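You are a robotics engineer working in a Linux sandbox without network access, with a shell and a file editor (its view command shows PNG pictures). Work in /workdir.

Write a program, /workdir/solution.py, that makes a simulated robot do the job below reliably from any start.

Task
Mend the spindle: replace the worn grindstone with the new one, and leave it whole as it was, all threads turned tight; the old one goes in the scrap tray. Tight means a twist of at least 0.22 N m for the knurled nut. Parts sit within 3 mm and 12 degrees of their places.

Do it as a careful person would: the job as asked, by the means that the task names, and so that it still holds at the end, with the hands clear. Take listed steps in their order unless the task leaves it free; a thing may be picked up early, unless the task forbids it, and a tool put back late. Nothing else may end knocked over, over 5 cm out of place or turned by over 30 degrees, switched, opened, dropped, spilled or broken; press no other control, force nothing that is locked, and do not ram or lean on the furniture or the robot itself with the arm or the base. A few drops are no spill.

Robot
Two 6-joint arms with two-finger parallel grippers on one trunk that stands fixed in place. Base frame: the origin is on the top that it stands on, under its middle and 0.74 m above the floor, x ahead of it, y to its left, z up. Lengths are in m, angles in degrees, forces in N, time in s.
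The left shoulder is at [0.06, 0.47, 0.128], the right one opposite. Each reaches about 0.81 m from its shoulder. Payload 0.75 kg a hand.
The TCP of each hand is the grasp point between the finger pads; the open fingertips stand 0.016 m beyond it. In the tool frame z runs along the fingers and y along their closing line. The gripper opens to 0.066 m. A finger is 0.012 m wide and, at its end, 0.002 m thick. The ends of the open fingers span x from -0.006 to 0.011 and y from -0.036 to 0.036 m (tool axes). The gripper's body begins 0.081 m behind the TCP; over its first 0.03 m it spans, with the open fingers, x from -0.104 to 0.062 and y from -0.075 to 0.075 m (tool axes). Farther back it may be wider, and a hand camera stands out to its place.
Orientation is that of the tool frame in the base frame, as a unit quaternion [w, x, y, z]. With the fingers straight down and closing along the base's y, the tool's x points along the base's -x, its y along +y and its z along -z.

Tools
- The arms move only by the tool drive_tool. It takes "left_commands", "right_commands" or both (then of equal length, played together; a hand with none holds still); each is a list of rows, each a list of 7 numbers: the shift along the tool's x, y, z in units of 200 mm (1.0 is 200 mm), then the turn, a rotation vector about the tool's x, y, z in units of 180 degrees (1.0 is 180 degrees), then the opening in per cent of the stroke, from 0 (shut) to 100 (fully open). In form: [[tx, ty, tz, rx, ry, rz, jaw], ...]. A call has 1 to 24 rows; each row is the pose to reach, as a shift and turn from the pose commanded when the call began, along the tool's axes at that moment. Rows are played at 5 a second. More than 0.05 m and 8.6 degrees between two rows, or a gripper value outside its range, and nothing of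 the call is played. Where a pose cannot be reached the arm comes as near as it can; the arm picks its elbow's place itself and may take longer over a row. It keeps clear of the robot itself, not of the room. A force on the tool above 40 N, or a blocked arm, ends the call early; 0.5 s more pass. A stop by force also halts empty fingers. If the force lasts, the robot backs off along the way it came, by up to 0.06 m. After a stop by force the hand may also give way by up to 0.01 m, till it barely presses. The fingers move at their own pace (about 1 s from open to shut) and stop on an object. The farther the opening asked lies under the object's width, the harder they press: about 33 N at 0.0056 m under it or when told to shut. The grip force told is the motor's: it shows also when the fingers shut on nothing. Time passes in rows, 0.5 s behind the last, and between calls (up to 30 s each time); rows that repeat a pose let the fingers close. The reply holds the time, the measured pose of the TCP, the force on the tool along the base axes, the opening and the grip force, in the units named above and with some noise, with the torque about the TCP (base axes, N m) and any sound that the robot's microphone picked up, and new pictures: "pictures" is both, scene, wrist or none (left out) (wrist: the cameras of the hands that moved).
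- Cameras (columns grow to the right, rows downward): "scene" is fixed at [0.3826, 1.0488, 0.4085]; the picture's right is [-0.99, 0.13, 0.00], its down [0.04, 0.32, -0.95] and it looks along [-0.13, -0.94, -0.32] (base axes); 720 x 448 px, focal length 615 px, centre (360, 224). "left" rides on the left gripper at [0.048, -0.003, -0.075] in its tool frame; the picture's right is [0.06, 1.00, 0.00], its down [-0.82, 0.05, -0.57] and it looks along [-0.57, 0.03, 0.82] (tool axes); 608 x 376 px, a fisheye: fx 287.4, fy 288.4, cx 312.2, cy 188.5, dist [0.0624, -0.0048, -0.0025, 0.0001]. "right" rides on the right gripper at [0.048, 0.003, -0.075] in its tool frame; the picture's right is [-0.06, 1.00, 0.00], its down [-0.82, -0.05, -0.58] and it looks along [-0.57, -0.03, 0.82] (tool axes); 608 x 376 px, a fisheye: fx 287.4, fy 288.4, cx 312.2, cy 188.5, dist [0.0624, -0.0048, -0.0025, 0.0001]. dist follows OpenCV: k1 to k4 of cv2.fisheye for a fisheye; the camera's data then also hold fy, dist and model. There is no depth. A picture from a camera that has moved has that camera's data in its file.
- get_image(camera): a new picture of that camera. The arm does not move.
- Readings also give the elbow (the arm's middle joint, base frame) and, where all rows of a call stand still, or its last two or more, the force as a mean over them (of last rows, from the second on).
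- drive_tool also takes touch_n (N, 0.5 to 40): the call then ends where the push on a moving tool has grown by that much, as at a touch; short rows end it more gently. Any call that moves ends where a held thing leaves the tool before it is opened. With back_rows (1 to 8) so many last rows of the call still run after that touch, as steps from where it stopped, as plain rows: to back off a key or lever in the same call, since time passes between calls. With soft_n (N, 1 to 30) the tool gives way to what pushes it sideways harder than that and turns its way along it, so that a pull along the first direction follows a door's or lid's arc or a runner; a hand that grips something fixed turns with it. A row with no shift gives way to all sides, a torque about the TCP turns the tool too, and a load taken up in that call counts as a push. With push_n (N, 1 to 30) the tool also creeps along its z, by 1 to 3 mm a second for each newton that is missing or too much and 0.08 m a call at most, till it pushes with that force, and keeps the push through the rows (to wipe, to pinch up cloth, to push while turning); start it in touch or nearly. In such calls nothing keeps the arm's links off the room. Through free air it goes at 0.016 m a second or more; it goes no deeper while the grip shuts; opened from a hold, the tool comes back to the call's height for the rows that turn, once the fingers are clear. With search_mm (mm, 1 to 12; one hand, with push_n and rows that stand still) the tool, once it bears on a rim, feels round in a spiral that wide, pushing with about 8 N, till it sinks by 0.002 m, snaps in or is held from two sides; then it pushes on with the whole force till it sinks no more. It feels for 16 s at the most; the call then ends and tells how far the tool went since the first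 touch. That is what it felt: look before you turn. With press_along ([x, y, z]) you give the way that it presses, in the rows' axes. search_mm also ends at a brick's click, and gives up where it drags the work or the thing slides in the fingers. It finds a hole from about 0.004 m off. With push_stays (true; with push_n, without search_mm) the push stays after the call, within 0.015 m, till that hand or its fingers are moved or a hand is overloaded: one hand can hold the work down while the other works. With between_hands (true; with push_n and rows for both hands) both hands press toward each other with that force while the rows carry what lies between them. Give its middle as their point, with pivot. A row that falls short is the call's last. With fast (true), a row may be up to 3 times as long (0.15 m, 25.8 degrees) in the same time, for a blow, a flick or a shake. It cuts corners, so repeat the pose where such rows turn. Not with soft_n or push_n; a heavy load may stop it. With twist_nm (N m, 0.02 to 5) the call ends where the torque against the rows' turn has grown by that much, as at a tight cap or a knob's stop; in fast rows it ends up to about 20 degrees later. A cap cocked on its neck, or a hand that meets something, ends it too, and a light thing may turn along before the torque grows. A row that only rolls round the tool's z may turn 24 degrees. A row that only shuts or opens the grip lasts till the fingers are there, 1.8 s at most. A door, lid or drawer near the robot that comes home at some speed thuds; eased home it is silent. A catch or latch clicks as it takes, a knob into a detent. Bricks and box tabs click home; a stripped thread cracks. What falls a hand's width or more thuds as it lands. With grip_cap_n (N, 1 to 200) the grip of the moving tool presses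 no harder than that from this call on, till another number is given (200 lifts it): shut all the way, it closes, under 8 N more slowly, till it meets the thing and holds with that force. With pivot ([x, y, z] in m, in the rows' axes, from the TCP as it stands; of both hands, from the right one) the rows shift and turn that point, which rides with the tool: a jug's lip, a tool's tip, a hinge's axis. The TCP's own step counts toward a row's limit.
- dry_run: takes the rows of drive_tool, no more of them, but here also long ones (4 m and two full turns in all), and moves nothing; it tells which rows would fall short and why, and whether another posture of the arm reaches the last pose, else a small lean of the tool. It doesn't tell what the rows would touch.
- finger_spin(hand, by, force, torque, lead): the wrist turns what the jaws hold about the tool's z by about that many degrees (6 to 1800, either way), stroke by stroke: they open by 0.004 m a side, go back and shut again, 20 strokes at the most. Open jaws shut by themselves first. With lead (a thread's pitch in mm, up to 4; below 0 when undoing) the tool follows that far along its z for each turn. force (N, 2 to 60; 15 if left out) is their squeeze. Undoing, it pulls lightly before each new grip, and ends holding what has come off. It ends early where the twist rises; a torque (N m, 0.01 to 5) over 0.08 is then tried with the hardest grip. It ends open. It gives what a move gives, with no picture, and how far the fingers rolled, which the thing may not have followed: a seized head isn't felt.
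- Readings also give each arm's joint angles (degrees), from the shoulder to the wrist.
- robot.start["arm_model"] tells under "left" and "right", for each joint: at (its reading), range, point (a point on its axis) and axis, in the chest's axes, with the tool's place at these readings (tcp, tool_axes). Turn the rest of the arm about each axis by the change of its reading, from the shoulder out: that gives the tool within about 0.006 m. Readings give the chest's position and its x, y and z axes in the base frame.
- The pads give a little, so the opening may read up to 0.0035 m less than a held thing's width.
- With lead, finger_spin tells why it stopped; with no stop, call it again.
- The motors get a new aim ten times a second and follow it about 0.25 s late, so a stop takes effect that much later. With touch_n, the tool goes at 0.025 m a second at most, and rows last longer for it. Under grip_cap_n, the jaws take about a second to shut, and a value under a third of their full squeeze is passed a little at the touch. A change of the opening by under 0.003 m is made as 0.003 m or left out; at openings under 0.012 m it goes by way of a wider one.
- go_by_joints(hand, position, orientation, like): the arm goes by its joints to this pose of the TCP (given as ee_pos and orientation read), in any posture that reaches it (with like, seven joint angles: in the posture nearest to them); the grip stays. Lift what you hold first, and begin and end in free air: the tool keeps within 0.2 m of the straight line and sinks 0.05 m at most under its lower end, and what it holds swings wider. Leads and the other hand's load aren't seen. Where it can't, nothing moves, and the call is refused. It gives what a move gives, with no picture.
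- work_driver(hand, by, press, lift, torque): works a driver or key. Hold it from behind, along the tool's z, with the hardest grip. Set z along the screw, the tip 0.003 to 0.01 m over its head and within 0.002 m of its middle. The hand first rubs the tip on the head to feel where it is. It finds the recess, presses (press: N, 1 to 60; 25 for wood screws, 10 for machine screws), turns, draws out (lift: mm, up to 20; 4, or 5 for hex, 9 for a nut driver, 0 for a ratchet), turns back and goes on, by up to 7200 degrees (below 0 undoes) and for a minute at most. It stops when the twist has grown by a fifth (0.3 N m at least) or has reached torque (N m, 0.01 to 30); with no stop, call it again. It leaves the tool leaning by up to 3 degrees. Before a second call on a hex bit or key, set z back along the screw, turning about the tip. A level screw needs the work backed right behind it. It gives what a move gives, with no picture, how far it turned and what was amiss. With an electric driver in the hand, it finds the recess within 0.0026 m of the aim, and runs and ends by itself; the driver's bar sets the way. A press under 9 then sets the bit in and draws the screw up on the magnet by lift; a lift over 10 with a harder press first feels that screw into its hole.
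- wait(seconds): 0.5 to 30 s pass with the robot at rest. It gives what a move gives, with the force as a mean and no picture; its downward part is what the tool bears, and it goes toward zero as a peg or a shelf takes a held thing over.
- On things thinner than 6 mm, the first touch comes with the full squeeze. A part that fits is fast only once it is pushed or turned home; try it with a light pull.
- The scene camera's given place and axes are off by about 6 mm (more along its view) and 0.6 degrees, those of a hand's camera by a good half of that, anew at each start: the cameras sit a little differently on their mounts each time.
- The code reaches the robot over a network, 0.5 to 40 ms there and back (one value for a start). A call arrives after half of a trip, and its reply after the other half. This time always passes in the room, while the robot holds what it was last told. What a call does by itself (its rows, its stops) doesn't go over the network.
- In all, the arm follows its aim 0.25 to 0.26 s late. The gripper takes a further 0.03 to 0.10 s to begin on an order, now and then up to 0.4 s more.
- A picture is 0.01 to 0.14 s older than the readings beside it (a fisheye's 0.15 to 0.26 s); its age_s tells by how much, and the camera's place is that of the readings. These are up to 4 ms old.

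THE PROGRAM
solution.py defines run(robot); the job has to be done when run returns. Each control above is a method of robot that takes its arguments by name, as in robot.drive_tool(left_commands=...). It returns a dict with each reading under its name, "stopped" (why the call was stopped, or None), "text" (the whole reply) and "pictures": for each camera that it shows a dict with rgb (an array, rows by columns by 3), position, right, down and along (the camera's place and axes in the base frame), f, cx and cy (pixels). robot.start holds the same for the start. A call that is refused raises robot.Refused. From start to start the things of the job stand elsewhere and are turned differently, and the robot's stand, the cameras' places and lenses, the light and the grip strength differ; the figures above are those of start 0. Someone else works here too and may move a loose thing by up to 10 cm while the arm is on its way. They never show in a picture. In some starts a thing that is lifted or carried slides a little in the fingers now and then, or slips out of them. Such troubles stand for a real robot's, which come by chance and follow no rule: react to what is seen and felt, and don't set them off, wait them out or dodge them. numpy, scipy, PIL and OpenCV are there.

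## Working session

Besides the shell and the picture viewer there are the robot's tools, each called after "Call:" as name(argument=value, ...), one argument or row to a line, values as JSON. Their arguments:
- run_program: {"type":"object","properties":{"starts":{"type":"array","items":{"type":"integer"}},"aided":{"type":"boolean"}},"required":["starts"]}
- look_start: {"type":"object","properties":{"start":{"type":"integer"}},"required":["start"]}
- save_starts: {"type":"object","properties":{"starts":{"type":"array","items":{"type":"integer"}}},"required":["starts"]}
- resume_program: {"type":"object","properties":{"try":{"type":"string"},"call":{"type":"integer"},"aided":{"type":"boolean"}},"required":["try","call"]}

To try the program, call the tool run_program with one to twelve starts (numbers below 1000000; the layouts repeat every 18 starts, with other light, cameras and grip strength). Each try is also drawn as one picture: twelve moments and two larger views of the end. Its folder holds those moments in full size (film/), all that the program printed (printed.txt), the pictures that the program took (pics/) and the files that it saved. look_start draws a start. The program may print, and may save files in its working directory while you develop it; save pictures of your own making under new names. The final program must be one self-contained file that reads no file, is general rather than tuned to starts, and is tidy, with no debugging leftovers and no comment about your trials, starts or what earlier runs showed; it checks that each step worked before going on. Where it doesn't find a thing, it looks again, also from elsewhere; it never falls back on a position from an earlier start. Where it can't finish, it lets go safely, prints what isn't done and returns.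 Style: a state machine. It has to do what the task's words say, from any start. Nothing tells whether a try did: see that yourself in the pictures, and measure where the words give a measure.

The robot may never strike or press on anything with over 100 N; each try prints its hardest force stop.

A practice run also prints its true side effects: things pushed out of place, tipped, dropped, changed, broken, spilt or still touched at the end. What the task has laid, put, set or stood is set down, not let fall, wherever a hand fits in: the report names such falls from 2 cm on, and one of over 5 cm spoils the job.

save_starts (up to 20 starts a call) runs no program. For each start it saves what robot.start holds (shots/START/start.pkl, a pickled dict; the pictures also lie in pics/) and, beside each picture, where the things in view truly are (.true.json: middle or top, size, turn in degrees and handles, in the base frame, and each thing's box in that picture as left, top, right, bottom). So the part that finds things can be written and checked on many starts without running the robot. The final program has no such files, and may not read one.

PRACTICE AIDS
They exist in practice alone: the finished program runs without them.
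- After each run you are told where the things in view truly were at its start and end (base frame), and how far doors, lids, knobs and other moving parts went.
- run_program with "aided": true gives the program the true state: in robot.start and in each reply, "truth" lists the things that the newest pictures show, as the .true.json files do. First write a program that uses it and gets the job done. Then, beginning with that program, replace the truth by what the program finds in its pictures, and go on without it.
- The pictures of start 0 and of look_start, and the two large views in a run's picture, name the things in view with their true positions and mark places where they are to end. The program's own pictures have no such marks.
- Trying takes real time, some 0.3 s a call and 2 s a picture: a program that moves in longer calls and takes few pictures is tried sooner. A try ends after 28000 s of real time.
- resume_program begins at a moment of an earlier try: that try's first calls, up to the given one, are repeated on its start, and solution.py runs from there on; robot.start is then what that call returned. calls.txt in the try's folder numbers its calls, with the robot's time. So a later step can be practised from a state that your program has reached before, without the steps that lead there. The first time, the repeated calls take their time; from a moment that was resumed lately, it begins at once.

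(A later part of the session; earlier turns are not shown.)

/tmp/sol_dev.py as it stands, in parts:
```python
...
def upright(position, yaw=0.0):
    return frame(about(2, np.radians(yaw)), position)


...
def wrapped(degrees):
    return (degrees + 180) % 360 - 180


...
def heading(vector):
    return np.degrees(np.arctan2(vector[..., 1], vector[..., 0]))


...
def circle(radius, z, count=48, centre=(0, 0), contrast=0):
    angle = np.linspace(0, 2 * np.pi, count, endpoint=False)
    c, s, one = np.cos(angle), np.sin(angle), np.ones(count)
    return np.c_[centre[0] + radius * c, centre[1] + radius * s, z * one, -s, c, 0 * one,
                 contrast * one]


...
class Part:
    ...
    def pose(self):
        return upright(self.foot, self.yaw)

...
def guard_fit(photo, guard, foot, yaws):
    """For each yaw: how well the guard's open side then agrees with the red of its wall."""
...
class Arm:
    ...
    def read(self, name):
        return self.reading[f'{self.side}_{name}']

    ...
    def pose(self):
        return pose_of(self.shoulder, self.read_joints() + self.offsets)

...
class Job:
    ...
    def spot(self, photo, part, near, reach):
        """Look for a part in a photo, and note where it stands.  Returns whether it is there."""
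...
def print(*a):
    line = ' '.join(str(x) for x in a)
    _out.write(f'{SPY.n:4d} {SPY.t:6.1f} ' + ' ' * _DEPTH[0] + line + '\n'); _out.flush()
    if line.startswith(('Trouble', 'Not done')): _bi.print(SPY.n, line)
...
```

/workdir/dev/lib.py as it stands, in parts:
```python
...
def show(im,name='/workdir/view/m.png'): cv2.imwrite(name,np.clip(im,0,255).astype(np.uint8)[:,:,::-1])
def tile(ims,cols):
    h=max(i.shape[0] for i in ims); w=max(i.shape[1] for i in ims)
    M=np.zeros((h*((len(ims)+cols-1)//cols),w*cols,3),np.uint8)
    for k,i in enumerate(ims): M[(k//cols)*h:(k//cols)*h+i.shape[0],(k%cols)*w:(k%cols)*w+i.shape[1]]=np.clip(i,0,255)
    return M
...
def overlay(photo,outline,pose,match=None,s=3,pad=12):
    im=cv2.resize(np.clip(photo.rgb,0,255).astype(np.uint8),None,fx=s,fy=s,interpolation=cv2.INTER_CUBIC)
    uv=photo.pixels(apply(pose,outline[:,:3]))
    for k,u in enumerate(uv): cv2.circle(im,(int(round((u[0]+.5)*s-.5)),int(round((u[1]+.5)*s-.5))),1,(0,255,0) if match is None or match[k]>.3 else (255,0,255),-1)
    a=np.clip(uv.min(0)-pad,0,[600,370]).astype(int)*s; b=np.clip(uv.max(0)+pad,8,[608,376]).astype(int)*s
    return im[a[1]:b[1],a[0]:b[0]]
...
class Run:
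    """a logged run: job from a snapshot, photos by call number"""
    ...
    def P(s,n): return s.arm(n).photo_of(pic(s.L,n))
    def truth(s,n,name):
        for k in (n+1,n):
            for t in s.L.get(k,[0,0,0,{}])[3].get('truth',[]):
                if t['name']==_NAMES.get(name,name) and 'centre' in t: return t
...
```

```bash
cd /workdir; sed -n 346,700p dev/src/f_job.py
```

```text
        """Look past the load, with the hand turned as in `pose`.  Returns the shaft's top."""
        room, part = self.room, arm.load
        top = raised(room.spindle, SHAFT_TOP)
        poses, costs = self.shaft_looks(arm, pose)
        for pose in poses[np.argsort(costs)[:np.isfinite(costs).sum()]]:
            self.go(arm, pose)
            photo = self.check_hold(arm, part)
            outline = spindle_outline(photo, room.spindle, room.stack())
            outline[:, 2] -= SHAFT_TOP
            fit = align(photo, outline, top, spread([0.3, 0.3, 1], 0.003), search=14)
            if fit.quality() > 0.4:
                return fit.pose[:3, 3]
        raise Setback('the shaft does not show')

    def check_hold(self, arm, part):
        """Measure how a part sits between the fingers.  Returns the photo, the part masked."""
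        photo, tool = arm.photo(), arm.pose()
        pose, quality = fit_part(photo, part, tool @ arm.hold, spread(0.1, 0.003), search=14)
        tipped, better = fit_part(photo, part, pose, spread([6, 6, 0.1], 0.003), search=8)
        if better > quality + 0.1 and angle_between(tipped, pose) > 4.5:
            pose, quality = tipped, better
        if quality < 0.3 or not arm.grips(part):
            raise Setback(f'the {part.name} does not sit well in the hand')
        arm.hold = inverse(tool) @ pose
        mask_part(photo, part, pose)
        return photo

    def check_tray(self):
        """See that the worn stone lies in the tray."""
        room, worn = self.room, self.worn
        photo = self.look_at(None, worn.foot)
        if not self.spot(photo, worn, worn.foot, 0.12):
            self.seek(worn)
            photo = self.look_at(None, worn.foot)
        mask_part(photo, worn, worn.pose)
        self.place_tray([photo], room.tray[:2, 3], 0.15)
        inside = abs(inverse(room.tray) @ worn.pose)[:2, 3] < TRAY_HALF - worn.radius + 0.008
        worn.place = 'tray' if inside.all() else 'table'
        if worn.place != 'tray':
            raise Setback('the worn stone does not lie in the tray')

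    # ----------------------------------------------------------------------------- planning

    def grip_costs(self, arm, part, foot):
        """The cost of each grip on a part at a place, indexed [lean, yaw]."""
        return self.room.handling_cost(arm, part, part.grip(foot, YAWS, np.c_[LEANS]), foot)

    def fitting_costs(self, arm, part, poses):
        """The cost of tool poses for fitting a part.  Guard and nut go on as they came off."""
        costs = self.room.handling_cost(arm, part, poses, self.room.seat(part))
        if part.stance is None:
            return costs + (0 if arm is self.worker else 1 if arm in self.gauged else np.inf)
        possible = np.isfinite(costs) & (arm is self.worker)
        return np.where(possible, (angle_between(poses, part.stance) / 4.5) ** 2, np.inf)

    def onward_costs(self, arm, part, goal):
        """For each grip on a part as it stands, the cost of reaching its goal with that grip."""
        costs = np.zeros((len(LEANS), len(YAWS)))
        if goal == 'tray':
            costs = self.grip_costs(arm, part, self.room.tray[:3, 3] + TRAY_FLOOR * UP)
        elif goal == 'spindle':
            turn = heading(part.home[:3, 0]) - part.yaw if part is self.guard else 0
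            poses = part.grip(self.room.seat(part), YAWS + turn, np.c_[LEANS])
            costs = self.fitting_costs(arm, part, poses)
        return costs if part is self.guard else np.tile(costs.min(axis=1)[:, None], len(YAWS))

    def choose_stroke(self):
        """Decide at which lean, and between which yaws, the hand is to turn the nut."""
        costs, steps = self.grip_costs(self.worker, self.nut, self.nut.foot), np.arange(5, 29)
        strokes = [np.mean([np.roll(costs, -k, axis=1) for k in range(n + 1)], axis=0) + 20 / n
                   for n in steps]
        length, lean, yaw = cheapest(np.array(strokes))
        self.stroke, self.nut_lean = (YAWS[yaw], YAWS[yaw] + 10 * steps[length]), LEANS[lean]

    def choose_grip(self, part, goal):
        """The arm, yaw and lean with which to take a part."""
        arms, costs = [self.worker] if part.place == 'spindle' else self.arms, []
        for arm in arms:
            onward = self.onward_costs(arm, part, goal)
            onward[onward > 2 * RELAY] = 2 * RELAY * (1 + 2 * part.relays)
            costs.append(onward + self.grip_costs(arm, part, part.foot))
        failed = sum(abs(wrapped(YAWS - yaw)) < 25 for yaw in part.tried)
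        arm, lean, yaw = cheapest(np.array(costs) + failed)
        return arms[arm], YAWS[yaw], LEANS[lean]

    def choose_spot(self, arm, goal):
        """The pose in which to park the load, so that it can be taken on to its goal."""
        room, part = self.room, arm.load
        spots = room.spots[room.gaps(room.spots) > part.radius + 0.025]
        spots = spots[distance(spots, part.foot) > 0.04 * (part.foot[2] < 0.01)]
        costs = 4 * distance(spots, room.spindle[:3, 3])
        for other in self.parts:
            if other is not part and other.place != 'lost':
                wanted = 0.19 if self.guard in (part, other) else 0.12
                costs += 15 * np.maximum(wanted - distance(spots, other.foot), 0)
        costs += 15 * np.maximum(0.1 + 0.7 * part.height - distance(spots, room.tray[:3, 3]), 0)
        onward = {each: self.onward_costs(each, part, goal).min(axis=1) for each in self.arms}
        onward = {each: later for each, later in onward.items() if np.isfinite(later).any()}
        best, unavoidable = (np.inf, None), min(map(min, onward.values()), default=np.inf) + 1
        for k in np.argsort(costs):
            if costs[k] + unavoidable >= best[0]:
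                break
            poses = upright(spots[k], part.yaw + YAWS)
            here = costs[k] + room.handling_cost(arm, part, poses @ inverse(arm.hold), spots[k])
            if here.min() < best[0]:
                here += min((self.grip_costs(each, part, spots[k]).min(axis=1) + later).min()
                            for each, later in onward.items())
                best = min(best, (here.min(), poses[np.argmin(here)]), key=lambda found: found[0])
        if best[1] is None:
            raise Setback(f'there is no place to set the {part.name} down')
        return best[1]

    # ----------------------------------------------------------------------------- handling

    def take_off(self, part):
        """Lift a part off the spindle and park it."""
        if part.place == 'lost':
            self.seek(part)
        if part.place != 'table':
            self.park(self.take(part, 'table'), 'spindle')

    def put_on(self, part):
        """Fit a part to the spindle, and see that it has stayed there."""
        if part.place == 'lost':
            self.seek(part)
        if part.place != 'spindle' or part is self.guard:
            arm = self.bring(part, 'spindle')
            self.let_go(arm, 'spindle')
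            if self.track(arm.photo(), part):
                return
        self.seek(part)
        if part.place != 'spindle':
            raise Setback(f'the {part.name} has not stayed on the spindle')

    def take(self, part, goal):
        """Get a part into a hand, wherever it is.  Returns the arm that has it."""
        for _ in range(6):
            if part.place == 'hand':
                return next(arm for arm in self.arms if arm.load is part)
            if part.place == 'lost':
                self.seek(part)
            if part is self.guard and part.home is not None:
                self.face_guard()
            arm, yaw, lean = self.choose_grip(part, goal)
            part.tried += (yaw,)
            if self.take_hold(arm, part, yaw, lean):
                if part is self.guard and part.home is None:
                    part.home, part.stance = arm.pose() @ arm.hold, arm.pose()
                rise = CLEAR_HEIGHT - part.foot[2] if part.place == 'spindle' else 0.03
                arm.load, part.place, part.tried = part, 'hand', ()
                arm.move(rise, pace=0.012)
        raise Setback(f'the {part.name} keeps getting away')

    def take_hold(self, arm, part, yaw, lean):
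        """Close the fingers on a part.  Returns False if it turns out to stand elsewhere."""
        clear, start = part.bite + 0.006, part.foot
        self.go(arm, raised(part.grip(start, yaw, lean), clear + 0.04))
        for reach in (0.12, 0.03, 0.03, 0.03):
            before, photo = part.foot, arm.photo()
            loose = part.place != 'spindle'
            if not (loose and self.spot(photo, part, before, reach) or self.track(photo, part)):
                part.place = 'lost'
            if part.place == 'lost' or distance(part.foot, start) > 0.025:
                return False
            grip = part.grip(part.foot, yaw, lean)
            if reach < 0.1 and distance(part.foot, before) < 0.0015:
                break
            arm.opening = part.opening
            arm.settle(raised(grip, clear))
        if not any(not arm.lower(grip, push) or arm.height() - grip[2, 3] < 0.0025
                   for push in (5, 7)):
            raise Setback(f'the fingers do not get round the {part.name}')
        arm.set_fingers(0)
        if not arm.grips(part):
            raise Setback(f'the fingers have not closed on the {part.name}')
        if part is not self.guard:
            part.yaw = yaw
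        arm.hold = inverse(arm.pose()) @ part.pose
        self.check_hold(arm, part)
        return True

    def bring(self, part, goal):
        """Carry a part till it bears on its goal.  Returns the arm, which still holds it."""
        for _ in range(3):
            arm = self.take(part, goal)
            if self.fit_on(arm) if goal == 'spindle' else self.lay_in_tray(arm):
                return arm
            self.park(arm, goal)
            part.relays += 1
        raise Setback(f'no hand gets the {part.name} to the {goal}')

    def fit_on(self, arm):
        """Lower the load onto the spindle.  Returns False if it needs another grip for that."""
        part = arm.load
        homes = part.home[None] if part is self.guard else upright(self.room.seat(part), YAWS)
        costs = self.fitting_costs(arm, part, homes @ inverse(arm.hold))
        if part is not self.guard:
            costs += self.shaft_looks(arm, homes @ inverse(arm.hold))[1].min(axis=-1) / 2
        if costs.min() > 2 * RELAY:
            return False
        home = homes[cheapest(costs)].copy()
        if part is not self.guard:
            shaft = self.find_shaft(arm, home @ inverse(arm.hold))
            home[:3, 3] = shaft - (SHAFT_TOP - part.seat) * UP
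        for shift in np.r_[np.zeros((1, 3)), circle(0.0018, 0, 5)[:, :3]]:
            self.go(arm, raised(home, CLEAR_HEIGHT - part.seat) @ inverse(arm.hold))
            self.check_hold(arm, part)
            if self.slide_on(arm, upright(shift) @ home @ inverse(arm.hold)):
                return True
            arm.move(CLEAR_HEIGHT - (arm.pose() @ arm.hold)[2, 3], pace=0.012)
        return False

    def slide_on(self, arm, seated):
        """Take the load down the shaft to the tool pose `seated`.  Returns if it got there."""
        part = arm.load
        arm.settle(raised(seated, SHAFT_TOP - part.seat + (0.008 if part is self.guard else 0.005)))
        end = raised(seated, THREAD_LENGTH if part is self.nut else 0)
        arrived = any(arm.lower(raised(end, -0.012), push) and abs(arm.height() - end[2, 3]) < 0.004
                      for push in (5, 9))
        if arrived and part is self.guard:
            return arm.press(seated, SNAP_FORCE) or not arm.comes_up(10)
        return arrived

    def lay_in_tray(self, arm):
        """Lower the load into the tray.  Returns False if it needs another grip for that."""
        room = self.room
        for look in (False, True):
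            if look:
                self.place_tray([self.look_at(arm, room.tray[:3, 3])], room.tray[:2, 3], 0.15)
            foot = room.tray[:3, 3] + TRAY_FLOOR * UP
            poses = upright(foot, YAWS)
            costs = room.handling_cost(arm, arm.load, poses @ inverse(arm.hold), foot)
            if costs.min() > 2 * RELAY:
                return False
        pose = poses[cheapest(costs)]
        if not shows_tray(self.hover(arm, pose), room.tray):
            raise Setback('the tray is not under the hand')
        self.set_down(arm, pose)
        return True

    def park(self, arm, goal):
        pose = self.choose_spot(arm, goal)
        self.hover(arm, pose)
        self.set_down(arm, pose)
        self.let_go(arm, 'table')

    def hover(self, arm, pose):
        """Bring the load just over a pose.  Returns a photo from there."""
        self.go(arm, raised(pose, 0.028) @ inverse(arm.hold))
        return self.check_hold(arm, arm.load)

    def set_down(self, arm, pose):
        """Lower the load till it stands."""
        standing = pose @ inverse(arm.hold)
        if not any(arm.lower(raised(standing, -0.018), push)
                   and arm.height() - standing[2, 3] < 0.011 for push in (5, 7)):
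            arm.load.foot = pose[:3, 3]
            raise Setback(f'the {arm.load.name} does not come to stand')

    def let_go(self, arm, place):
        part, pose = arm.load, arm.pose() @ arm.hold
        arm.set_fingers(part.opening)
        arm.load, part.place, part.foot, part.yaw = None, place, pose[:3, 3], heading(pose[:3, 0])
        arm.move(part.bite + 0.025, pace=0.012)

    # ------------------------------------------------------------------------------ the nut

    def most_strokes(self):
        return int(1.6 * 360 * THREAD_LENGTH / PITCH / (self.stroke[1] - self.stroke[0]))

    def nut_pace(self):
        return max(ROW_TURN, 18 - abs(self.nut_lean))

    def hand_yaw(self):
        middle = np.mean(self.stroke)
        return middle + wrapped(heading(-self.worker.pose()[:3, 0]) - middle)

    def nut_rise(self):
        return self.nut.foot[2] - self.nut.home[2, 3]

    def grip_nut(self, yaw):
        """Bring the open fingers round the nut at a yaw, centre them and close them."""
        arm, nut = self.worker, self.nut
        around = nut.grip(nut.foot, self.hand_yaw(), self.nut_lean)
        if np.linalg.norm((arm.pose() - around)[:3, 3]) > 0.008:
            found = self.take_hold(arm, nut, yaw, self.nut_lean)
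        else:
            arm.set_fingers(nut.opening)
            arm.move(0, yaw - self.hand_yaw(), nut.foot, turn=self.nut_pace(), rest=1)
            found = self.track(arm.photo(), nut)
            grip = nut.grip(nut.foot, yaw, self.nut_lean)
            for _ in range(3):
                if np.linalg.norm((arm.pose() - grip)[:3, 3]) > 0.0014:
                    arm.steer(grip)
            arm.set_fingers(0)
            arm.hold = inverse(arm.pose()) @ upright(nut.foot, yaw)
        if not found or not arm.grips(nut):
            nut.place = 'spindle'
            raise Setback('the fingers have not closed on the nut')

    def roll_nut(self, degrees, **options):
        """Turn the gripped nut along its thread.  Returns whether the twist ended the turn."""
        arm, start = self.worker, self.hand_yaw()
        options.setdefault('turn', self.nut_pace())
        stopped = arm.move(PITCH * degrees / 360, degrees, self.nut.foot, **options)
        self.nut.foot = self.nut.foot + PITCH * (self.hand_yaw() - start) / 360 * UP
        return stopped

    def turn_nut(self, start, end, **options):
        self.grip_nut(start)
        return self.roll_nut(end - start, **options)

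    def unscrew(self):
        """Turn the nut till it comes off, and lift it."""
        arm, nut = self.worker, self.nut
        if nut.home is None:
            self.grip_nut(self.stroke[0])
            nut.home = arm.pose() @ arm.hold
            nut.stance = nut.grip(nut.foot, self.stroke[1], self.nut_lean)
        for _ in range(self.most_strokes()):
            self.turn_nut(*self.stroke)
            if self.nut_rise() > 0.7 * THREAD_LENGTH and arm.comes_up(12):
                arm.load, nut.place = nut, 'hand'
                arm.move(0.02, pace=0.01)
                return
        raise Setback('the nut does not come off')


def run(robot):
    Job(robot).run()
```

```bash
cd /workdir; cat dev/lib.py dev/ed.py dev/wrap.py dev/build.sh dev/resume.sh; cat dev/scan.py; nproc; free -g
```

```text
"""dev helper: load the modules in dev/src into one namespace"""
import glob,sys,pickle,json,os
sys.path.insert(0,'/workdir/dev')
for _f in sorted(glob.glob('/workdir/dev/src/*.py')): exec(compile(open(_f).read(),_f,'exec'))
np.set_printoptions(precision=4, suppress=True, linewidth=170)
def show(im,name='/workdir/view/m.png'): cv2.imwrite(name,np.clip(im,0,255).astype(np.uint8)[:,:,::-1])
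def tile(ims,cols):
    h=max(i.shape[0] for i in ims); w=max(i.shape[1] for i in ims)
    M=np.zeros((h*((len(ims)+cols-1)//cols),w*cols,3),np.uint8)
    for k,i in enumerate(ims): M[(k//cols)*h:(k//cols)*h+i.shape[0],(k%cols)*w:(k%cols)*w+i.shape[1]]=np.clip(i,0,255)
    return M
def read_pose(r,side):
    q=r[side+'_orientation']; return frame(Rotation.from_quat([q[1],q[2],q[3],q[0]]).as_matrix(),np.array(r[side+'_ee_pos']))
def survey_runs():
    return dict(sorted({int(r.split('start')[1]):r for r in glob.glob('/workdir/runs/009_start*')+glob.glob('/workdir/runs/010_start*')}.items()))
def logpics(run):
    out={}; last=None
    for tag,p,R,r in pickle.load(open(run+'/log.pkl','rb')):
        if 't' in r: last=r
        for c,d in r.get('pictures',{}).items(): out[tag if c!='scene' else tag+'_scene']=(d,last,r)
    return out
def overlay(photo,outline,pose,match=None,s=3,pad=12):
    im=cv2.resize(np.clip(photo.rgb,0,255).astype(np.uint8),None,fx=s,fy=s,interpolation=cv2.INTER_CUBIC)
    uv=photo.pixels(apply(pose,outline[:,:3]))
    for k,u in enumerate(uv): cv2.circle(im,(int(round((u[0]+.5)*s-.5)),int(round((u[1]+.5)*s-.5))),1,(0,255,0) if match is None or match[k]>.3 else (255,0,255),-1)
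    a=np.clip(uv.min(0)-pad,0,[600,370]).astype(int)*s; b=np.clip(uv.max(0)+pad,8,[608,376]).astype(int)*s
    return im[a[1]:b[1],a[0]:b[0]]
class Fake:
    def __init__(s,start): s.start=start
def load(run):
    run=glob.glob(f'/workdir/runs/{run}*')[0]; return {n:(name,st,kw,r) for n,name,st,kw,r in pickle.load(open(run+'/log.pkl','rb'))}
def pic(L,n): return next(iter(L[n][3]['pictures'].values()))
def steps(L,a,b,side='left'):
    for n in range(a,b+1):
        name,st,kw,r=L[n]
        if name!='drive_tool': print(n,name); continue
        rows=np.array(kw.get(side+'_commands',[[0]*7]))
        print(n,st[2] if len(st)>2 else '',len(rows),'cmd',np.round(rows[-1,:3]*200,1),'pos',np.round(np.array(r[side+'_ee_pos'])*1e3,1),'F',r[side+'_wrist_force'],'T',r[side+'_ft_torque'],'w',r[side+'_width'],r['stopped'] or '')
_NAMES = {'worn stone': 'worn grindstone', 'new stone': 'new grindstone', 'flange': 'clamp flange', 'nut': 'knurled nut', 'guard': 'wheel guard'}
class Run:
    """a logged run: job from a snapshot, photos by call number"""
    def __init__(s,run,snap='guard_off'):
        s.dir=glob.glob(f'/workdir/runs/{run}*')[0]; s.L=load(run); s.job=s.snap(snap); s.name=run
        s.lines=[l for l in open(s.dir+'/out.txt') if l[:4].strip().isdigit()]
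    def snap(s,name):
        class U(pickle.Unpickler):
            def persistent_load(u,i): return None if i in('robot','none') else globals()[i[2:]]
        fs=sorted(glob.glob(f'{s.dir}/snap_*{name}.pkl'),key=lambda f:int(f.split('snap_')[1].split('_')[0]))
        job=U(open(fs[0],'rb')).load(); st=pickle.load(open(s.dir+'/start.pkl','rb'))
        for a in job.arms: a.tint=camera_tint(st['pictures'][a.side])
        return job
    def arm(s,n):
        side=s.L[n][2]['camera']; arm=s.job.arms[side=='right']; k=n
        while side+'_width' not in s.L[k][3]: k-=1
        arm.reading=s.L[k][3]; return arm
    def P(s,n): return s.arm(n).photo_of(pic(s.L,n))
    def truth(s,n,name):
        for k in (n+1,n):
            for t in s.L.get(k,[0,0,0,{}])[3].get('truth',[]):
                if t['name']==_NAMES.get(name,name) and 'centre' in t: return t
    def calls(s,word):
        return [(int(l.split()[0]),l) for l in s.lines if l.split()[2:3]==[word]]
def vec(text,k=0):
    import re
    return np.array(eval(re.findall(r'\(-?[\d.]+,-?[\d.]+,-?[\d.]+\)',text)[k]))/1e3
import glob
def sub(key, old, new, count=1):
    path=glob.glob(f'/workdir/dev/src/{key}_*.py')[0] if len(key)==1 else f'/workdir/dev/{key}'
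    s=open(path).read(); assert old in s, (path, old[:70]); open(path,'w').write(s.replace(old,new,count))
def between(key, a, b, new):
    path=glob.glob(f'/workdir/dev/src/{key}_*.py')[0]
    s=open(path).read(); i=s.index(a); j=s.index(b,i); open(path,'w').write(s[:i]+new+s[j:])


# ---- dev wrapper
import pickle as _pk, sys as _sys, traceback as _tb, builtins as _bi, time as _time
np.set_printoptions(precision=4, suppress=True, linewidth=170)
RESUME = None
_out = open('out.txt', 'w'); _LOG = []; _DEPTH = [0]; _NP = [0]
def print(*a):
    line = ' '.join(str(x) for x in a)
    _out.write(f'{SPY.n:4d} {SPY.t:6.1f} ' + ' ' * _DEPTH[0] + line + '\n'); _out.flush()
    if line.startswith(('Trouble', 'Not done')): _bi.print(SPY.n, line)
class _Spy:
    def __init__(s, robot):
        s._r = robot; s.start = robot.start; s.Refused = robot.Refused; s.n = 0; s.t = 0; s.truth = {}; s.seen = {}; s.pic = 0
        s.note(robot.start)
    def note(s, r):
        s.t = r.get('t', s.t)
        if r.get('pictures'): s.pic = s.n
        for t in r.get('truth', []):
            if 'centre' in t: s.truth[t['name']] = t; s.seen[t['name']] = s.pic
    def __getattr__(s, name):
        def call(**kw):
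            t0 = _time.time(); r = getattr(s._r, name)(**kw); s.n += 1; s.note(r); r['real'] = _time.time() - t0
            f = _sys._getframe(1); st = []
            while f is not None:
                if f.f_code.co_name != 'traced': st.append(f.f_code.co_name)
                f = f.f_back
            _LOG.append((s.n, name, st[:8], kw, dict(r)))
            if r.get('stopped') or r.get('heard'): print('** stopped:', r.get('stopped'), 'heard:', r.get('heard'))
            return r
        return call
_NAMES = {'worn stone': 'worn grindstone', 'new stone': 'new grindstone', 'flange': 'clamp flange', 'nut': 'knurled nut', 'guard': 'wheel guard'}
def _mm(v): return '(' + ','.join(f'{1000 * x:.1f}' for x in v) + ')'
def _err(part, foot):
    t = SPY.truth.get(_NAMES[part.name])
    if not t: return ''
    c = np.array(t['centre']); c[2] = t['foot_top_z'][0]
    return f" err{_mm(foot - c)} tilt {t.get('tilt')} yaw {t.get('yaw')}" + ('' if SPY.seen[_NAMES[part.name]] == SPY.pic else ' stale')
def _desc(p): return f"{_mm(p[:3, 3])} y{heading(-p[:3, 0]):.0f}/l{np.degrees(np.arcsin(p[2, 0])):.0f}"
def _short(a):
    if isinstance(a, Part): return a.name
    if isinstance(a, Arm): return a.side
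    if isinstance(a, np.ndarray) and a.shape == (4, 4): return _desc(a) if a[2, 2] < 0 else f'{_mm(a[:3, 3])}@{heading(a[:3, 0]):.0f}'
    if isinstance(a, np.ndarray) and a.shape == (3,): return _mm(a)
    if isinstance(a, (float, np.floating)): return f'{a:.4g}'
    if isinstance(a, tuple): return '(' + ', '.join(_short(x) for x in a) + ')'
    if isinstance(a, (str, int, bool, np.bool_, np.integer, State)) or a is None: return str(a)
    return '.'
def _trace(owner, name, after=None, enter=True):
    if (name not in globals()) if owner is None else not hasattr(owner, name): return
    fn = globals()[name] if owner is None else getattr(owner, name)
    def traced(*a, **k):
        shown = ' '.join(_short(x) for x in a if not isinstance(x, Job))
        if enter: print(name, shown)
        if _DEPTH[0] == 0 and owner is Job: _snap(a[0], name)
        _DEPTH[0] += 1
        try: r = fn(*a, **k)
        finally: _DEPTH[0] -= 1
        if after or not enter or r is not None: print(('= ' if enter else name + ' ' + shown + ' = ') + _short(r), after(r, *a, **k) if after else '')
        return r
    if owner is None: globals()[name] = traced
    else: setattr(owner, name, traced)
class _Pk(_pk.Pickler):
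    def persistent_id(s, o):
        if o is SPY: return 'robot'
        if isinstance(o, Photo): return 'none'
        if isinstance(o, dict) and 'rgb' in o: return 'none'
        if isinstance(o, type) and o.__name__ in globals() and globals()[o.__name__] is o: return 'g:' + o.__name__
class _Un(_pk.Unpickler):
    def persistent_load(s, i): return SPY if i == 'robot' else None if i == 'none' else globals()[i[2:]]
def _snap(job, name):
    with open(f'snap_{SPY.n}_{name}.pkl', 'wb') as f: _Pk(f).dump(job)
def _install():
    for s in State:
        _trace(Job, s.name.lower())
    for n in 'recover leave look_at seek face_guard take bring fit_on slide_on lay_in_tray park set_down check_tray unscrew'.split(): _trace(Job, n)
    _trace(Job, 'take_hold', lambda r, j, arm, part, *a: f"w {arm.read('width')} hold {_mm(arm.hold[:3, 3])}")
    _trace(Job, 'spot', lambda r, j, ph, part, *a, **k: _mm(part.foot) + _err(part, part.foot), False)
    _trace(Job, 'track', lambda r, j, ph, part, *a, **k: _mm(part.foot) + _err(part, part.foot), False)
    _trace(Job, 'check_hold', lambda r, j, arm, part, *a, **k: 'hold ' + _mm(arm.hold[:3, 3]) + f" w {arm.read('width')}" + _err(part, (arm.pose() @ arm.hold)[:3, 3]), False)
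    _trace(Job, 'let_go', None, False)
    _trace(Job, 'choose_grip', None, False); _trace(Job, 'choose_spot', None, False)
    _trace(Job, 'find_shaft', lambda r, j, *a: 'off ' + _mm(r - j.room.spindle[:3, 3] - SHAFT_TOP * UP))
    _trace(Arm, 'press', lambda r, arm, pose, *a: 'miss ' + _mm((arm.pose() - pose)[:3, 3]) + f' F {[c[4]["left_wrist_force" if arm.side == "left" else "right_wrist_force"][2] for c in _LOG[-8:] if "t" in c[4]]}', False)
    _trace(Arm, 'comes_up', lambda r, arm, *a: f'F {[c[4][arm.side + "_wrist_force"][2] for c in _LOG[-5:] if "t" in c[4]]}', False)
    _trace(None, 'shows_tray', None, False)
    _trace(Job, 'choose_stroke', lambda r, j: f'{j.worker.side} gauged {[a.side for a in j.gauged]} stroke {j.stroke} lean {j.nut_lean} ' + f' spindle {_short(j.room.spindle)}' + _err(j.guard, j.guard.foot) + f' tray {_short(j.room.tray)} leaflet {_short(j.room.leaflet)} spots {len(j.room.spots)} offs {np.round(np.degrees(j.arms[0].offsets), 2)} offs_r {np.round(np.degrees(j.arms[1].offsets), 2)}', False)
    _trace(Job, 'turn_nut', lambda r, j, *a, **k: f'foot {_mm(j.nut.foot)} T {j.worker.twist():.2f} F {j.worker.read("wrist_force")} w {j.worker.read("width")}' + _err(j.nut, j.nut.foot), False)
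    _trace(Arm, 'settle', lambda r, arm, pose: 'miss ' + _mm((arm.pose() - pose)[:3, 3]) + f' {angle_between(arm.pose(), pose):.1f}deg', False)
    _trace(Arm, 'lower', lambda r, arm, pose, *a, **k: 'miss ' + _mm((arm.pose() - pose)[:3, 3]) + f' F {arm.read("wrist_force")}', False)
    _trace(Room, 'travel', lambda r, room, arm, pose, *a, **k: 'miss ' + _mm((arm.pose() - pose)[:3, 3]), False)
    _trace(Calibration, 'learn', None, False)
    _trace(None, 'fit_part', None, False)
_run = run
def run(robot):
    global SPY
    SPY = _Spy(robot); _pk.dump(dict(robot.start), open('start.pkl', 'wb')); _install(); t0 = _time.time()
    try:
        if RESUME:
            job = _Un(open(RESUME, 'rb')).load(); _, n, name = RESUME.split('/')[-1][:-4].split('_', 2); SPY.n = int(n)
            job.setbacks = dict.fromkeys(State, 0); job.state = State[name.upper()]; job.run()
        else: _run(SPY)
    except BaseException:
        print(_tb.format_exc()); _bi.print(_tb.format_exc()[-600:])
    finally:
        _pk.dump(_LOG, open('log.pkl', 'wb'))
        _bi.print('calls', SPY.n, 't', SPY.t, 'real', round(_time.time() - t0), 'from', _time.strftime('%H:%M:%S', _time.gmtime(t0)), 'cpu', round(_time.process_time()))
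#!/bin/bash
# build.sh            -> final solution.py
# build.sh dev [file] -> with the logging wrapper (and an optional experiment that redefines run)
cd /workdir
cat dev/src/*.py > solution.py
if [ "$1" = dev ]; then cat $2 dev/wrap.py >> solution.py; fi
python3 -m py_compile solution.py && rm -rf __pycache__ && wc -l solution.py
#!/bin/bash
# resume.sh <snapshot file>
cd /workdir; dev/build.sh dev; sed -i "s#^RESUME = None#RESUME = '$(realpath $1)'#" solution.py
"""scan runs: slides in the hand, parts moved by someone, retries"""
exec(open('/workdir/dev/lib.py').read())
np.set_printoptions(precision=1)
TOP={'wheel guard':(.0675,.026),'clamp flange':(.007,.027),'knurled nut':(.007,.034),'new grindstone':(.0125,.058),'worn grindstone':(.0125,.058)}
def scan(d):
    L=load(d.split('/')[-1]); last={}; 
    for n,(name,st,kw,r) in L.items():
        if 'left_ee_pos' not in r: continue
        for t in r.get('truth',[]):
            if 'centre' not in t: continue
            c=np.array(t['centre']); held=None; up,W=TOP.get(t['name'],(0,1))
            for side in ('left','right'):
                P=read_pose(r,side); loc=apply(inverse(P),(c+up*UP)[None])[0]
                if r[side+'_gripper_force']>15 and np.linalg.norm(loc)<0.024 and abs(r[side+'_width']-W+.001)<0.0015: held=(side,loc)
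            old=last.get(t['name']); last[t['name']]=(n,c,held,t['tilt'],r['t'])
            if not old: continue
            if held and old[2]:
                dz=(held[1]-old[2][1]); 
                if n-old[0]<=2 and (dz[2]>0.0028 or (abs(t['tilt']-old[3])>2 and 'travel' not in st)):
                    print(f'  {n} t={r["t"]:.0f} SLIDE? {t["name"]} {dz*1e3} tilt {old[3]}->{t["tilt"]} z {t["foot_top_z"][0]} in {st[2:6]}')
            elif not held and not old[2] and np.linalg.norm(c-old[1])>0.006 and (n-old[0]<=2 or t['foot_top_z'][0]<0.01 and old[1][2]<0.07):
                print(f'  {n} t={r["t"]:.0f} MOVED {t["name"]} {old[1]*1e3}->{c*1e3} tilt {t["tilt"]} (last seen {old[0]}) in {st[2:6]}')
for pat in sys.argv[1:]:
    for d in sorted(glob.glob(f'/workdir/runs/{pat}*')):
        if not os.path.exists(d+'/log.pkl'): continue
        print(d.split('/')[-1]); scan(d); k=0
        for l in open(d+'/out.txt'):
            if 'Trouble' in l or 'Not done' in l or ('** stopped' in l and not any(w in l for w in ('pop','snap','torque grew'))) or ' seek ' in l:
                k+=1
                if k<7: print('  !',l.strip()[:220])
        lines=open(d+'/out.txt').read().split('\n'); print('  slide_on',[l.split()[0] for l in lines if ' slide_on ' in l],'park',sum(' park ' in l for l in lines),'turns',sum(' turn_nut ' in l for l in lines),'looks',sum(' look_at ' in l for l in lines))
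2
               total        used        free      shared  buff/cache   available
Mem:               3           0           3           0           0           3
Swap:              0           0           0
```

```bash
cd /workdir; ls dev; ls runs | tail -20; cat dev/exp*.py 2>/dev/null | tail -60; cat runs/030_start21/out.txt | head -80
```

```text
ba.py
base0.py
build.sh
cam.py
e1.py
e10.py
e11.py
e12.py
e13.py
e14.py
e15.py
e2.py
e3.py
e4.py
e5.py
e6.py
e7.py
e8.py
e9.py
ed.py
fingers.py
g.pkl
kin.py
lib.py
mont.py
replay.py
resume.sh
scan.py
src
src_v1
surv.py
t1.py
t2.py
t_11.py
t_axis.py
t_cal.py
t_fric.py
t_fric2.py
t_leaf.py
t_leaf2.py
t_parts.py
t_plan.py
t_ring.py
tags.py
wrap.py
x1.py
x2.py
012_start0
013_start0
014_start0
015_start0
016_start0
017_start0
020_start0
021_start0
022_start1
023_start11
024_start2
025_start2
026_start18
027_start22
028_start21
028_start27
028_start29
028_start35
029_start21
030_start21cat: runs/030_start21/out.txt: No such file or directory
```

```bash
cd /workdir; cat dev/x2.py; ls runs/030_start21; cat runs/030_start21/printed.txt | cut -c1-400
```

```text
def run(robot):
    j = _Un(open('/workdir/runs/024_start2/snap_22_take_hold.pkl', 'rb')).load(); SPY.n = 22; g = j.guard; arm = j.worker
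    stance, foot = g.stance, g.foot
    j.take_hold(arm, g, lambda: upright(g.foot - foot) @ stance); seat = arm.pose()
    def say(tag): print(tag, _mm((arm.pose() - seat)[:3, 3]), f'{angle_between(arm.pose(), seat):.1f}', arm.read('wrist_force'), arm.reading.get('heard'), arm.read('width'))
    def truth(): arm.photo(); print(SPY.truth['wheel guard'])
    def up(n):
        for k in range(n):
            arm.move(0.003); say('up')
            if arm.height() - seat[2, 3] > 0.006: break
    def down(limit):
        arm.move(0.004); arm.settle(raised(seat, 0.004)); arm.lower(raised(seat, -0.01)); say('lowered'); truth()
        for k in range(22):
            if arm.read('wrist_force')[2] > limit or arm.reading.get('heard'): break
            arm.steer(raised(seat, (arm.height() - seat[2, 3]) - 0.0025)); say('push')
            if k % 4 == 3: truth()
        truth()
    up(20); down(33); up(25); truth(); down(0)
    arm.set_fingers(g.opening); arm.move(0.04); truth()
calls.txt
film
film.png
printed.txt
solution.py
538.1 [0.1578, 0.014, 0.1397] [-0.9, 0.7, -4.8] None [([0.148, 0.001, 0.123], 2)] []
539.4 [0.1568, 0.0247, 0.1425] [3.1, -9.0, 0.7] None [([0.147, 0.012, 0.126], 2)] []
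540.8 [0.1573, 0.0247, 0.137] [2.6, -6.8, 0.4] None [([0.147, 0.012, 0.12], 1)] []
558.3 [0.157, 0.0272, 0.1338] [1.5, -4.1, 6.9] None [([0.147, 0.013, 0.118], 1)] ['the left tool went since the first touch: [-0.0007, 0.0027, -0.0005]']
559.6 [0.1569, 0.0273, 0.1338] [1.0, -3.7, 5.6] None [([0.147, 0.013, 0.118], 1)] []
560.9 [0.1535, 0.0325, 0.1383] [-1.7, 3.8, -3.4] None [([0.144, 0.019, 0.122], 1)] []
562.2 [0.1532, 0.0182, 0.1434] [-1.7, 8.1, -4.0] None [([0.143, 0.005, 0.127], 0)] []
563.6 [0.1543, 0.0156, 0.1405] [0.7, -1.5, 1.2] None [([0.144, 0.002, 0.124], 0)] []
581.4 [0.1609, 0.0125, 0.1201] [-1.3, 1.8, -1.2] stopped in row 2 (left hand): it sank and bears again, or is held from two sides; the commanded pose is now the measured one [([0.15, -0.001, 0.104], 0)] ['the left tool went since the first touch: [0.0062, -0.002, -0.0144]']
585.8 [0.1609, 0.0127, 0.1097] [1.3, -2.3, 5.5] stopped in row 2 (left hand): it sank and bears again, or is held from two sides; the commanded pose is now the measured one [([0.15, -0.001, 0.093], 1)] ['the left tool went since the first touch: [0.0001, 0.0001, -0.0104]']
602.9 [0.1607, 0.0144, 0.1095] [5.0, -13.1, 5.5] None [([0.15, 0.001, 0.093], 1)] ['the left tool went since the first touch: [-0.0006, 0.0017, 0.0001]']
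```

```bash
cd /workdir; cat dev/x1.py; cat runs/029_start21/printed.txt | cut -c1-500; grep -n "slide_on" -A12 runs/028_start21/out.txt | grep -v fit_part | cut -c1-200 | head -120
```

```text
def run(robot):
    a=Arm(robot,'left'); a.regain_aim()
    for P in (hand_pose(np.array([.3,.4,.3]),-20,0),hand_pose(np.array([.2,.3,.1]),-20,10)):
        q=a.joints_for(P); a.follow([q],rest=2)
        for d in list(np.arange(0,1.6,.3))+list(np.arange(1.3,-1.6,-.2))+list(np.arange(-1.3,.9,.2)):
            a.drive([q+np.radians(d)]*1)
            print(f'{d:5.2f}',np.round(np.degrees(a.read_joints()-q),2),a.read('wrist_force'))
        for k in range(2):
            a.reading=robot.wait(seconds=3); print(' wait',np.round(np.degrees(a.read_joints()-q),2))
536.8 [0.1601, 0.0126, 0.1198] [-0.9, 4.8, 7.1] None [([0.15, -0.001, 0.104], 0)]
540.7 [0.1603, 0.0128, 0.1094] [0.2, -3.3, 1.2] stopped in row 2 (left hand): it sank and bears again, or is held from two sides; the commanded pose is now the measured one [([0.15, -0.001, 0.093], 0)]
t: 540.7
left_ee_pos: [0.1603, 0.0128, 0.1094]
left_orientation: [-0.11, -0.356, 0.928, -0.014]
left_wrist_force: [0.2, -3.3, 1.2]
left_mean force: [0.96, 1.83, 8.19]
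left_ft_torque: [0.03, 0.06, -0.01]
left_width: 0.0255
left_gripper_force: 33.3
left_joint angles: [72.3, 22.3, 0.0, 83.0, 13.1, 72.9, 110.6]
left_elbow: [0.1111, 0.3091, 0.383]
right_ee_pos: [0.307, -0.4174, 0.327]
right_orientation: [0.018, -0.012, 1.0, -0.006]
right_wrist_force: [1.5, 0.1, 0.1]
right_mean force: [0.33, -0.05, 0.14]
right_ft_torque: [0.02, -0.01, 0.0]
right_width: 0.0659
right_gripper_force: 0.0
right_joint angles: [12.9, -18.4, 0.0, 89.9, -1.2, 106.7, 11.1]
right_elbow: [0.0229, -0.4789, 0.431]
left joints allow a turn about the tool's z of: [280.0, -60.0]
the left tool went since the first touch: [0.0, 0.0002, -0.0105]
chest position: [-0.0002, -0.0001, 0.1279]
chest axes: [[1.0, 0.0, 0.0], [0.0, 1.0, 0
541.6 [0.1603, 0.0128, 0.1094] [1.1, -2.4, 1.8] None [([0.15, -0.001, 0.093], 0)]
542.5 [0.1604, 0.0138, 0.112] [0.5, -0.6, -5.0] None [([0.15, 0.0, 0.096], 1)]
266: 356  480.9    slide_on left (155.9,0.9,84.8) y-0/l10
267- 362  485.6     settle left (155.9,0.9,140.3) y-0/l10 = None miss (-0.3,-0.3,0.8) 0.1deg
268- 378  497.2     lower left (155.9,0.9,72.8) y-0/l10 5 = True miss (0.7,0.6,12.2) F [1.8, 6.4, 9.5]
269- 378  497.2    = True 
270- 378  497.2   = True 
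271- 378  497.2  = left 
272- 380  499.9  let_go left spindle = None 
274- 381  499.9  track . new stone = True (151.4,1.1,65.6) err(1.4,2.1,4.6) tilt 0 yaw 46.0
275- 381  499.9 flange_on 
276- 381  499.9  bring flange spindle
277- 381  499.9   take flange spindle
278- 381  499.9    choose_grip flange spindle = (left, -30, 10) 
--
306: 407  526.0    slide_on left (154.0,4.1,110.1) y40/l10
307- 413  531.0     settle left (154.0,4.1,140.6) y40/l10 = None miss (0.4,0.5,3.3) 0.3deg
308- 421  536.8     lower left (154.0,4.1,98.1) y40/l10 5 = True miss (0.4,0.6,21.8) F [0.1, 4.7, 5.1]
309- 423  538.3     lower left (154.0,4.1,98.1) y40/l10 9 = True miss (0.4,0.7,21.7) F [-0.1, 4.3, 5.5]
310- 423  538.3    = False 
311- 426  541.7    travel . left (154.0,4.1,158.6) y40/l10 = None miss (-1.0,-1.2,-1.1)
314- 427  541.7    check_hold left flange = . hold (1.3,-0.0,21.7) w 0.0255 err(1.2,2.6,2.3) tilt 0 yaw 89.0
315: 427  541.7    slide_on left (156.0,4.2,110.1) y40/l10
316- 433  546.5     settle left (156.0,4.2,140.6) y40/l10 = None miss (0.9,0.1,4.3) 0.3deg
317- 441  552.3     lower left (156.0,4.2,98.1) y40/l10 5 = True miss (-1.1,0.4,22.1) F [-1.5, 4.8, 2.3]
318- 443  553.7     lower left (156.0,4.2,98.1) y40/l10 9 = True miss (-1.1,0.5,22.0) F [-2.2, 1.7, 6.5]
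319- 443  553.7    = False 
320- 446  557.1    travel . left (154.2,4.2,158.6) y40/l10 = None miss (2.1,-0.7,-1.3)
323- 447  557.1    check_hold left flange = . hold (0.8,-0.1,21.1) w 0.0255 err(0.9,2.5,2.6) tilt 0 yaw 89.0
324: 447  557.1    slide_on left (154.2,5.5,109.6) y40/l10
325- 450  560.0     settle left (154.2,5.5,140.1) y40/l10 = None miss (0.1,0.5,4.6) 0.6deg
326- 461  568.2     lower left (154.2,5.5,97.6) y40/l10 5 = True miss (-0.2,-0.2,11.7) F [0.3, -0.2, 6.5]
327- 461  568.2    = True 
328- 461  568.2   = True 
329- 461  568.2  = left 
330- 463  570.6  let_go left spindle = None 
332- 464  570.6  track . flange = True (149.7,2.4,90.6) err(0.7,2.4,4.6) tilt 0 yaw 89.0
333- 464  570.6 nut_on 
334- 464  570.6  bring nut spindle
335- 464  570.6   take nut spindle
336- 464  570.6    choose_grip nut spindle = (left, 40, 15) 
--
361: 486  590.2    slide_on left (151.5,7.3,121.1) y80/l15
362- 495  597.8     settle left (151.5,7.3,137.6) y80/l15 = None miss (0.2,0.8,-0.9) 0.2deg
363- 499  600.7     lower left (151.5,7.3,119.1) y80/l15 5 = True miss (-0.2,0.1,11.8) F [-0.4, 2.5, 5.6]
364- 499  600.7    = True 
365- 499  600.7   = True 
366- 499  600.7  = left 
367- 504  607.7  comes_up left 10 = False F [-0.2, -4.1, -7.6, -10.8, 11.2]
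368- 504  607.7 nut_down 
370- 507  613.1   track . nut = True (151.4,3.2,111.7) err(1.4,3.2,1.7) tilt 0 yaw 18.0
371- 512  622.4  turn_nut 80 -60 = False foot (151.4,3.2,111.1) T 0.00 F [-3.4, 6.2, -1.6] w 0.0331 err(1.4,3.2,2.1) tilt 0 yaw -120.0
373- 515  627.9   track . nut = True (151.1,3.2,110.9) err(1.1,3.2,1.9) tilt 0 yaw -121.0
--
447: 656  853.3    slide_on left (156.1,1.3,151.1) y-4/l10
448- 668  863.0     settle left (156.1,1.3,258.6) y-4/l10 = None miss (-0.4,-1.1,-3.5) 0.6deg
449- 697  884.0     lower left (156.1,1.3,139.1) y-4/l10 5 = True miss (-0.0,-0.5,13.3) F [1.4, -2.6, 7.1]
450- 710  893.6      ** stopped: None heard: snap
451- 711  894.3     press left (156.1,1.3,151.1) y-4/l10 35 = True miss (-0.1,-0.1,-3.4) F [18.9, 19.9, 16.8, 18.0, 21.5, 22.4, 25.0, -5.3]
452- 711  894.3    = True 
453- 711  894.3   = True 
454- 711  894.3  = left 
455- 713  896.9  let_go left spindle = None 
457- 714  896.9  track . guard = True (151.4,1.4,18.9) err(1.4,1.4,6.9) tilt 0 yaw 85.0
458- 714  896.9 check 
459- 714  896.9  face_guard 
```

```bash
cd /workdir; cat > dev/t_gap.py <<'EOF'
exec(open('/workdir/dev/lib.py').read())
ims=[]
cases=[('028_start21',638),('028_start21',717),('028_start27',507),('028_start27',625),('028_start35',601),('028_start35',675),('026',430),('026',496)]
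runs={}
for r,n in cases:
    R=runs.setdefault(r,None) or Run(r); runs[r]=R
    ph=R.P(n); g=R.job.guard; t=R.truth(n,'guard')
    foot=np.array(t['centre']); foot[2]=t['foot_top_z'][0]
    g.place='table' if foot[2]<0.005 else 'spindle'
    ok=R.job.spot(ph,g,foot,0.05)
    yaws=np.arange(-180,180)
    out=[]
    for gap in (52,55,58,60,62):
        GUARD_GAP=gap
        f=guard_fit(ph,g,g.foot,yaws); out.append(int(wrapped(yaws[np.argmax(f)]-t['yaw'])))
    eye=heading(ph.pose[:3,3]-g.foot)
    print(r,n,ok,'truth yaw',t['yaw'],'eye rel',round(wrapped(eye-t['yaw']+90)),'err',out,'foot err',(g.foot-foot)*1e3)
    wall=np.vstack([circle(g.radius,z,72) for z in (0.012,0.024,0.036)])
    op=abs(wrapped(heading(wall[:,:3])+90))<55
    ims.append(overlay(ph,wall,upright(g.foot,t['yaw']),op,s=3,pad=25))
show(tile(ims,4))
EOF
python3 dev/t_gap.py
```

```text
028_start21 638 True truth yaw 40.0 eye rel 75 err [6, 3, 0, -2, -4] foot err [ 2.3301 -5.825   1.4934]
028_start21 717 True truth yaw 85.0 eye rel 44 err [5, 2, -1, -3, -5] foot err [-0.3004 -0.1942 -0.3887]
028_start27 507 True truth yaw 0.0 eye rel 58 err [7, 4, 1, -1, -3] foot err [-3.1775  2.8502  0.416 ]
028_start27 625 True truth yaw 81.0 eye rel 71 err [7, 4, 1, -1, -3] foot err [-3.404   0.9113  0.4627]
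028_start35 601 True truth yaw 45.0 eye rel 55 err [9, 6, 3, 1, -1] foot err [8.8277 7.5313 1.3582]
028_start35 675 True truth yaw 130.0 eye rel 68 err [11, 8, 5, 3, 1] foot err [ 4.4611 -0.4143 -0.2211]
026 430 True truth yaw -164.0 eye rel 51 err [6, 3, 0, -2, -4] foot err [ 6.2307  0.5577 -0.7897]
026 496 True truth yaw -136.0 eye rel 27 err [5, 2, -1, -3, -5] foot err [ 6.0823 -0.4844  1.2034]
```

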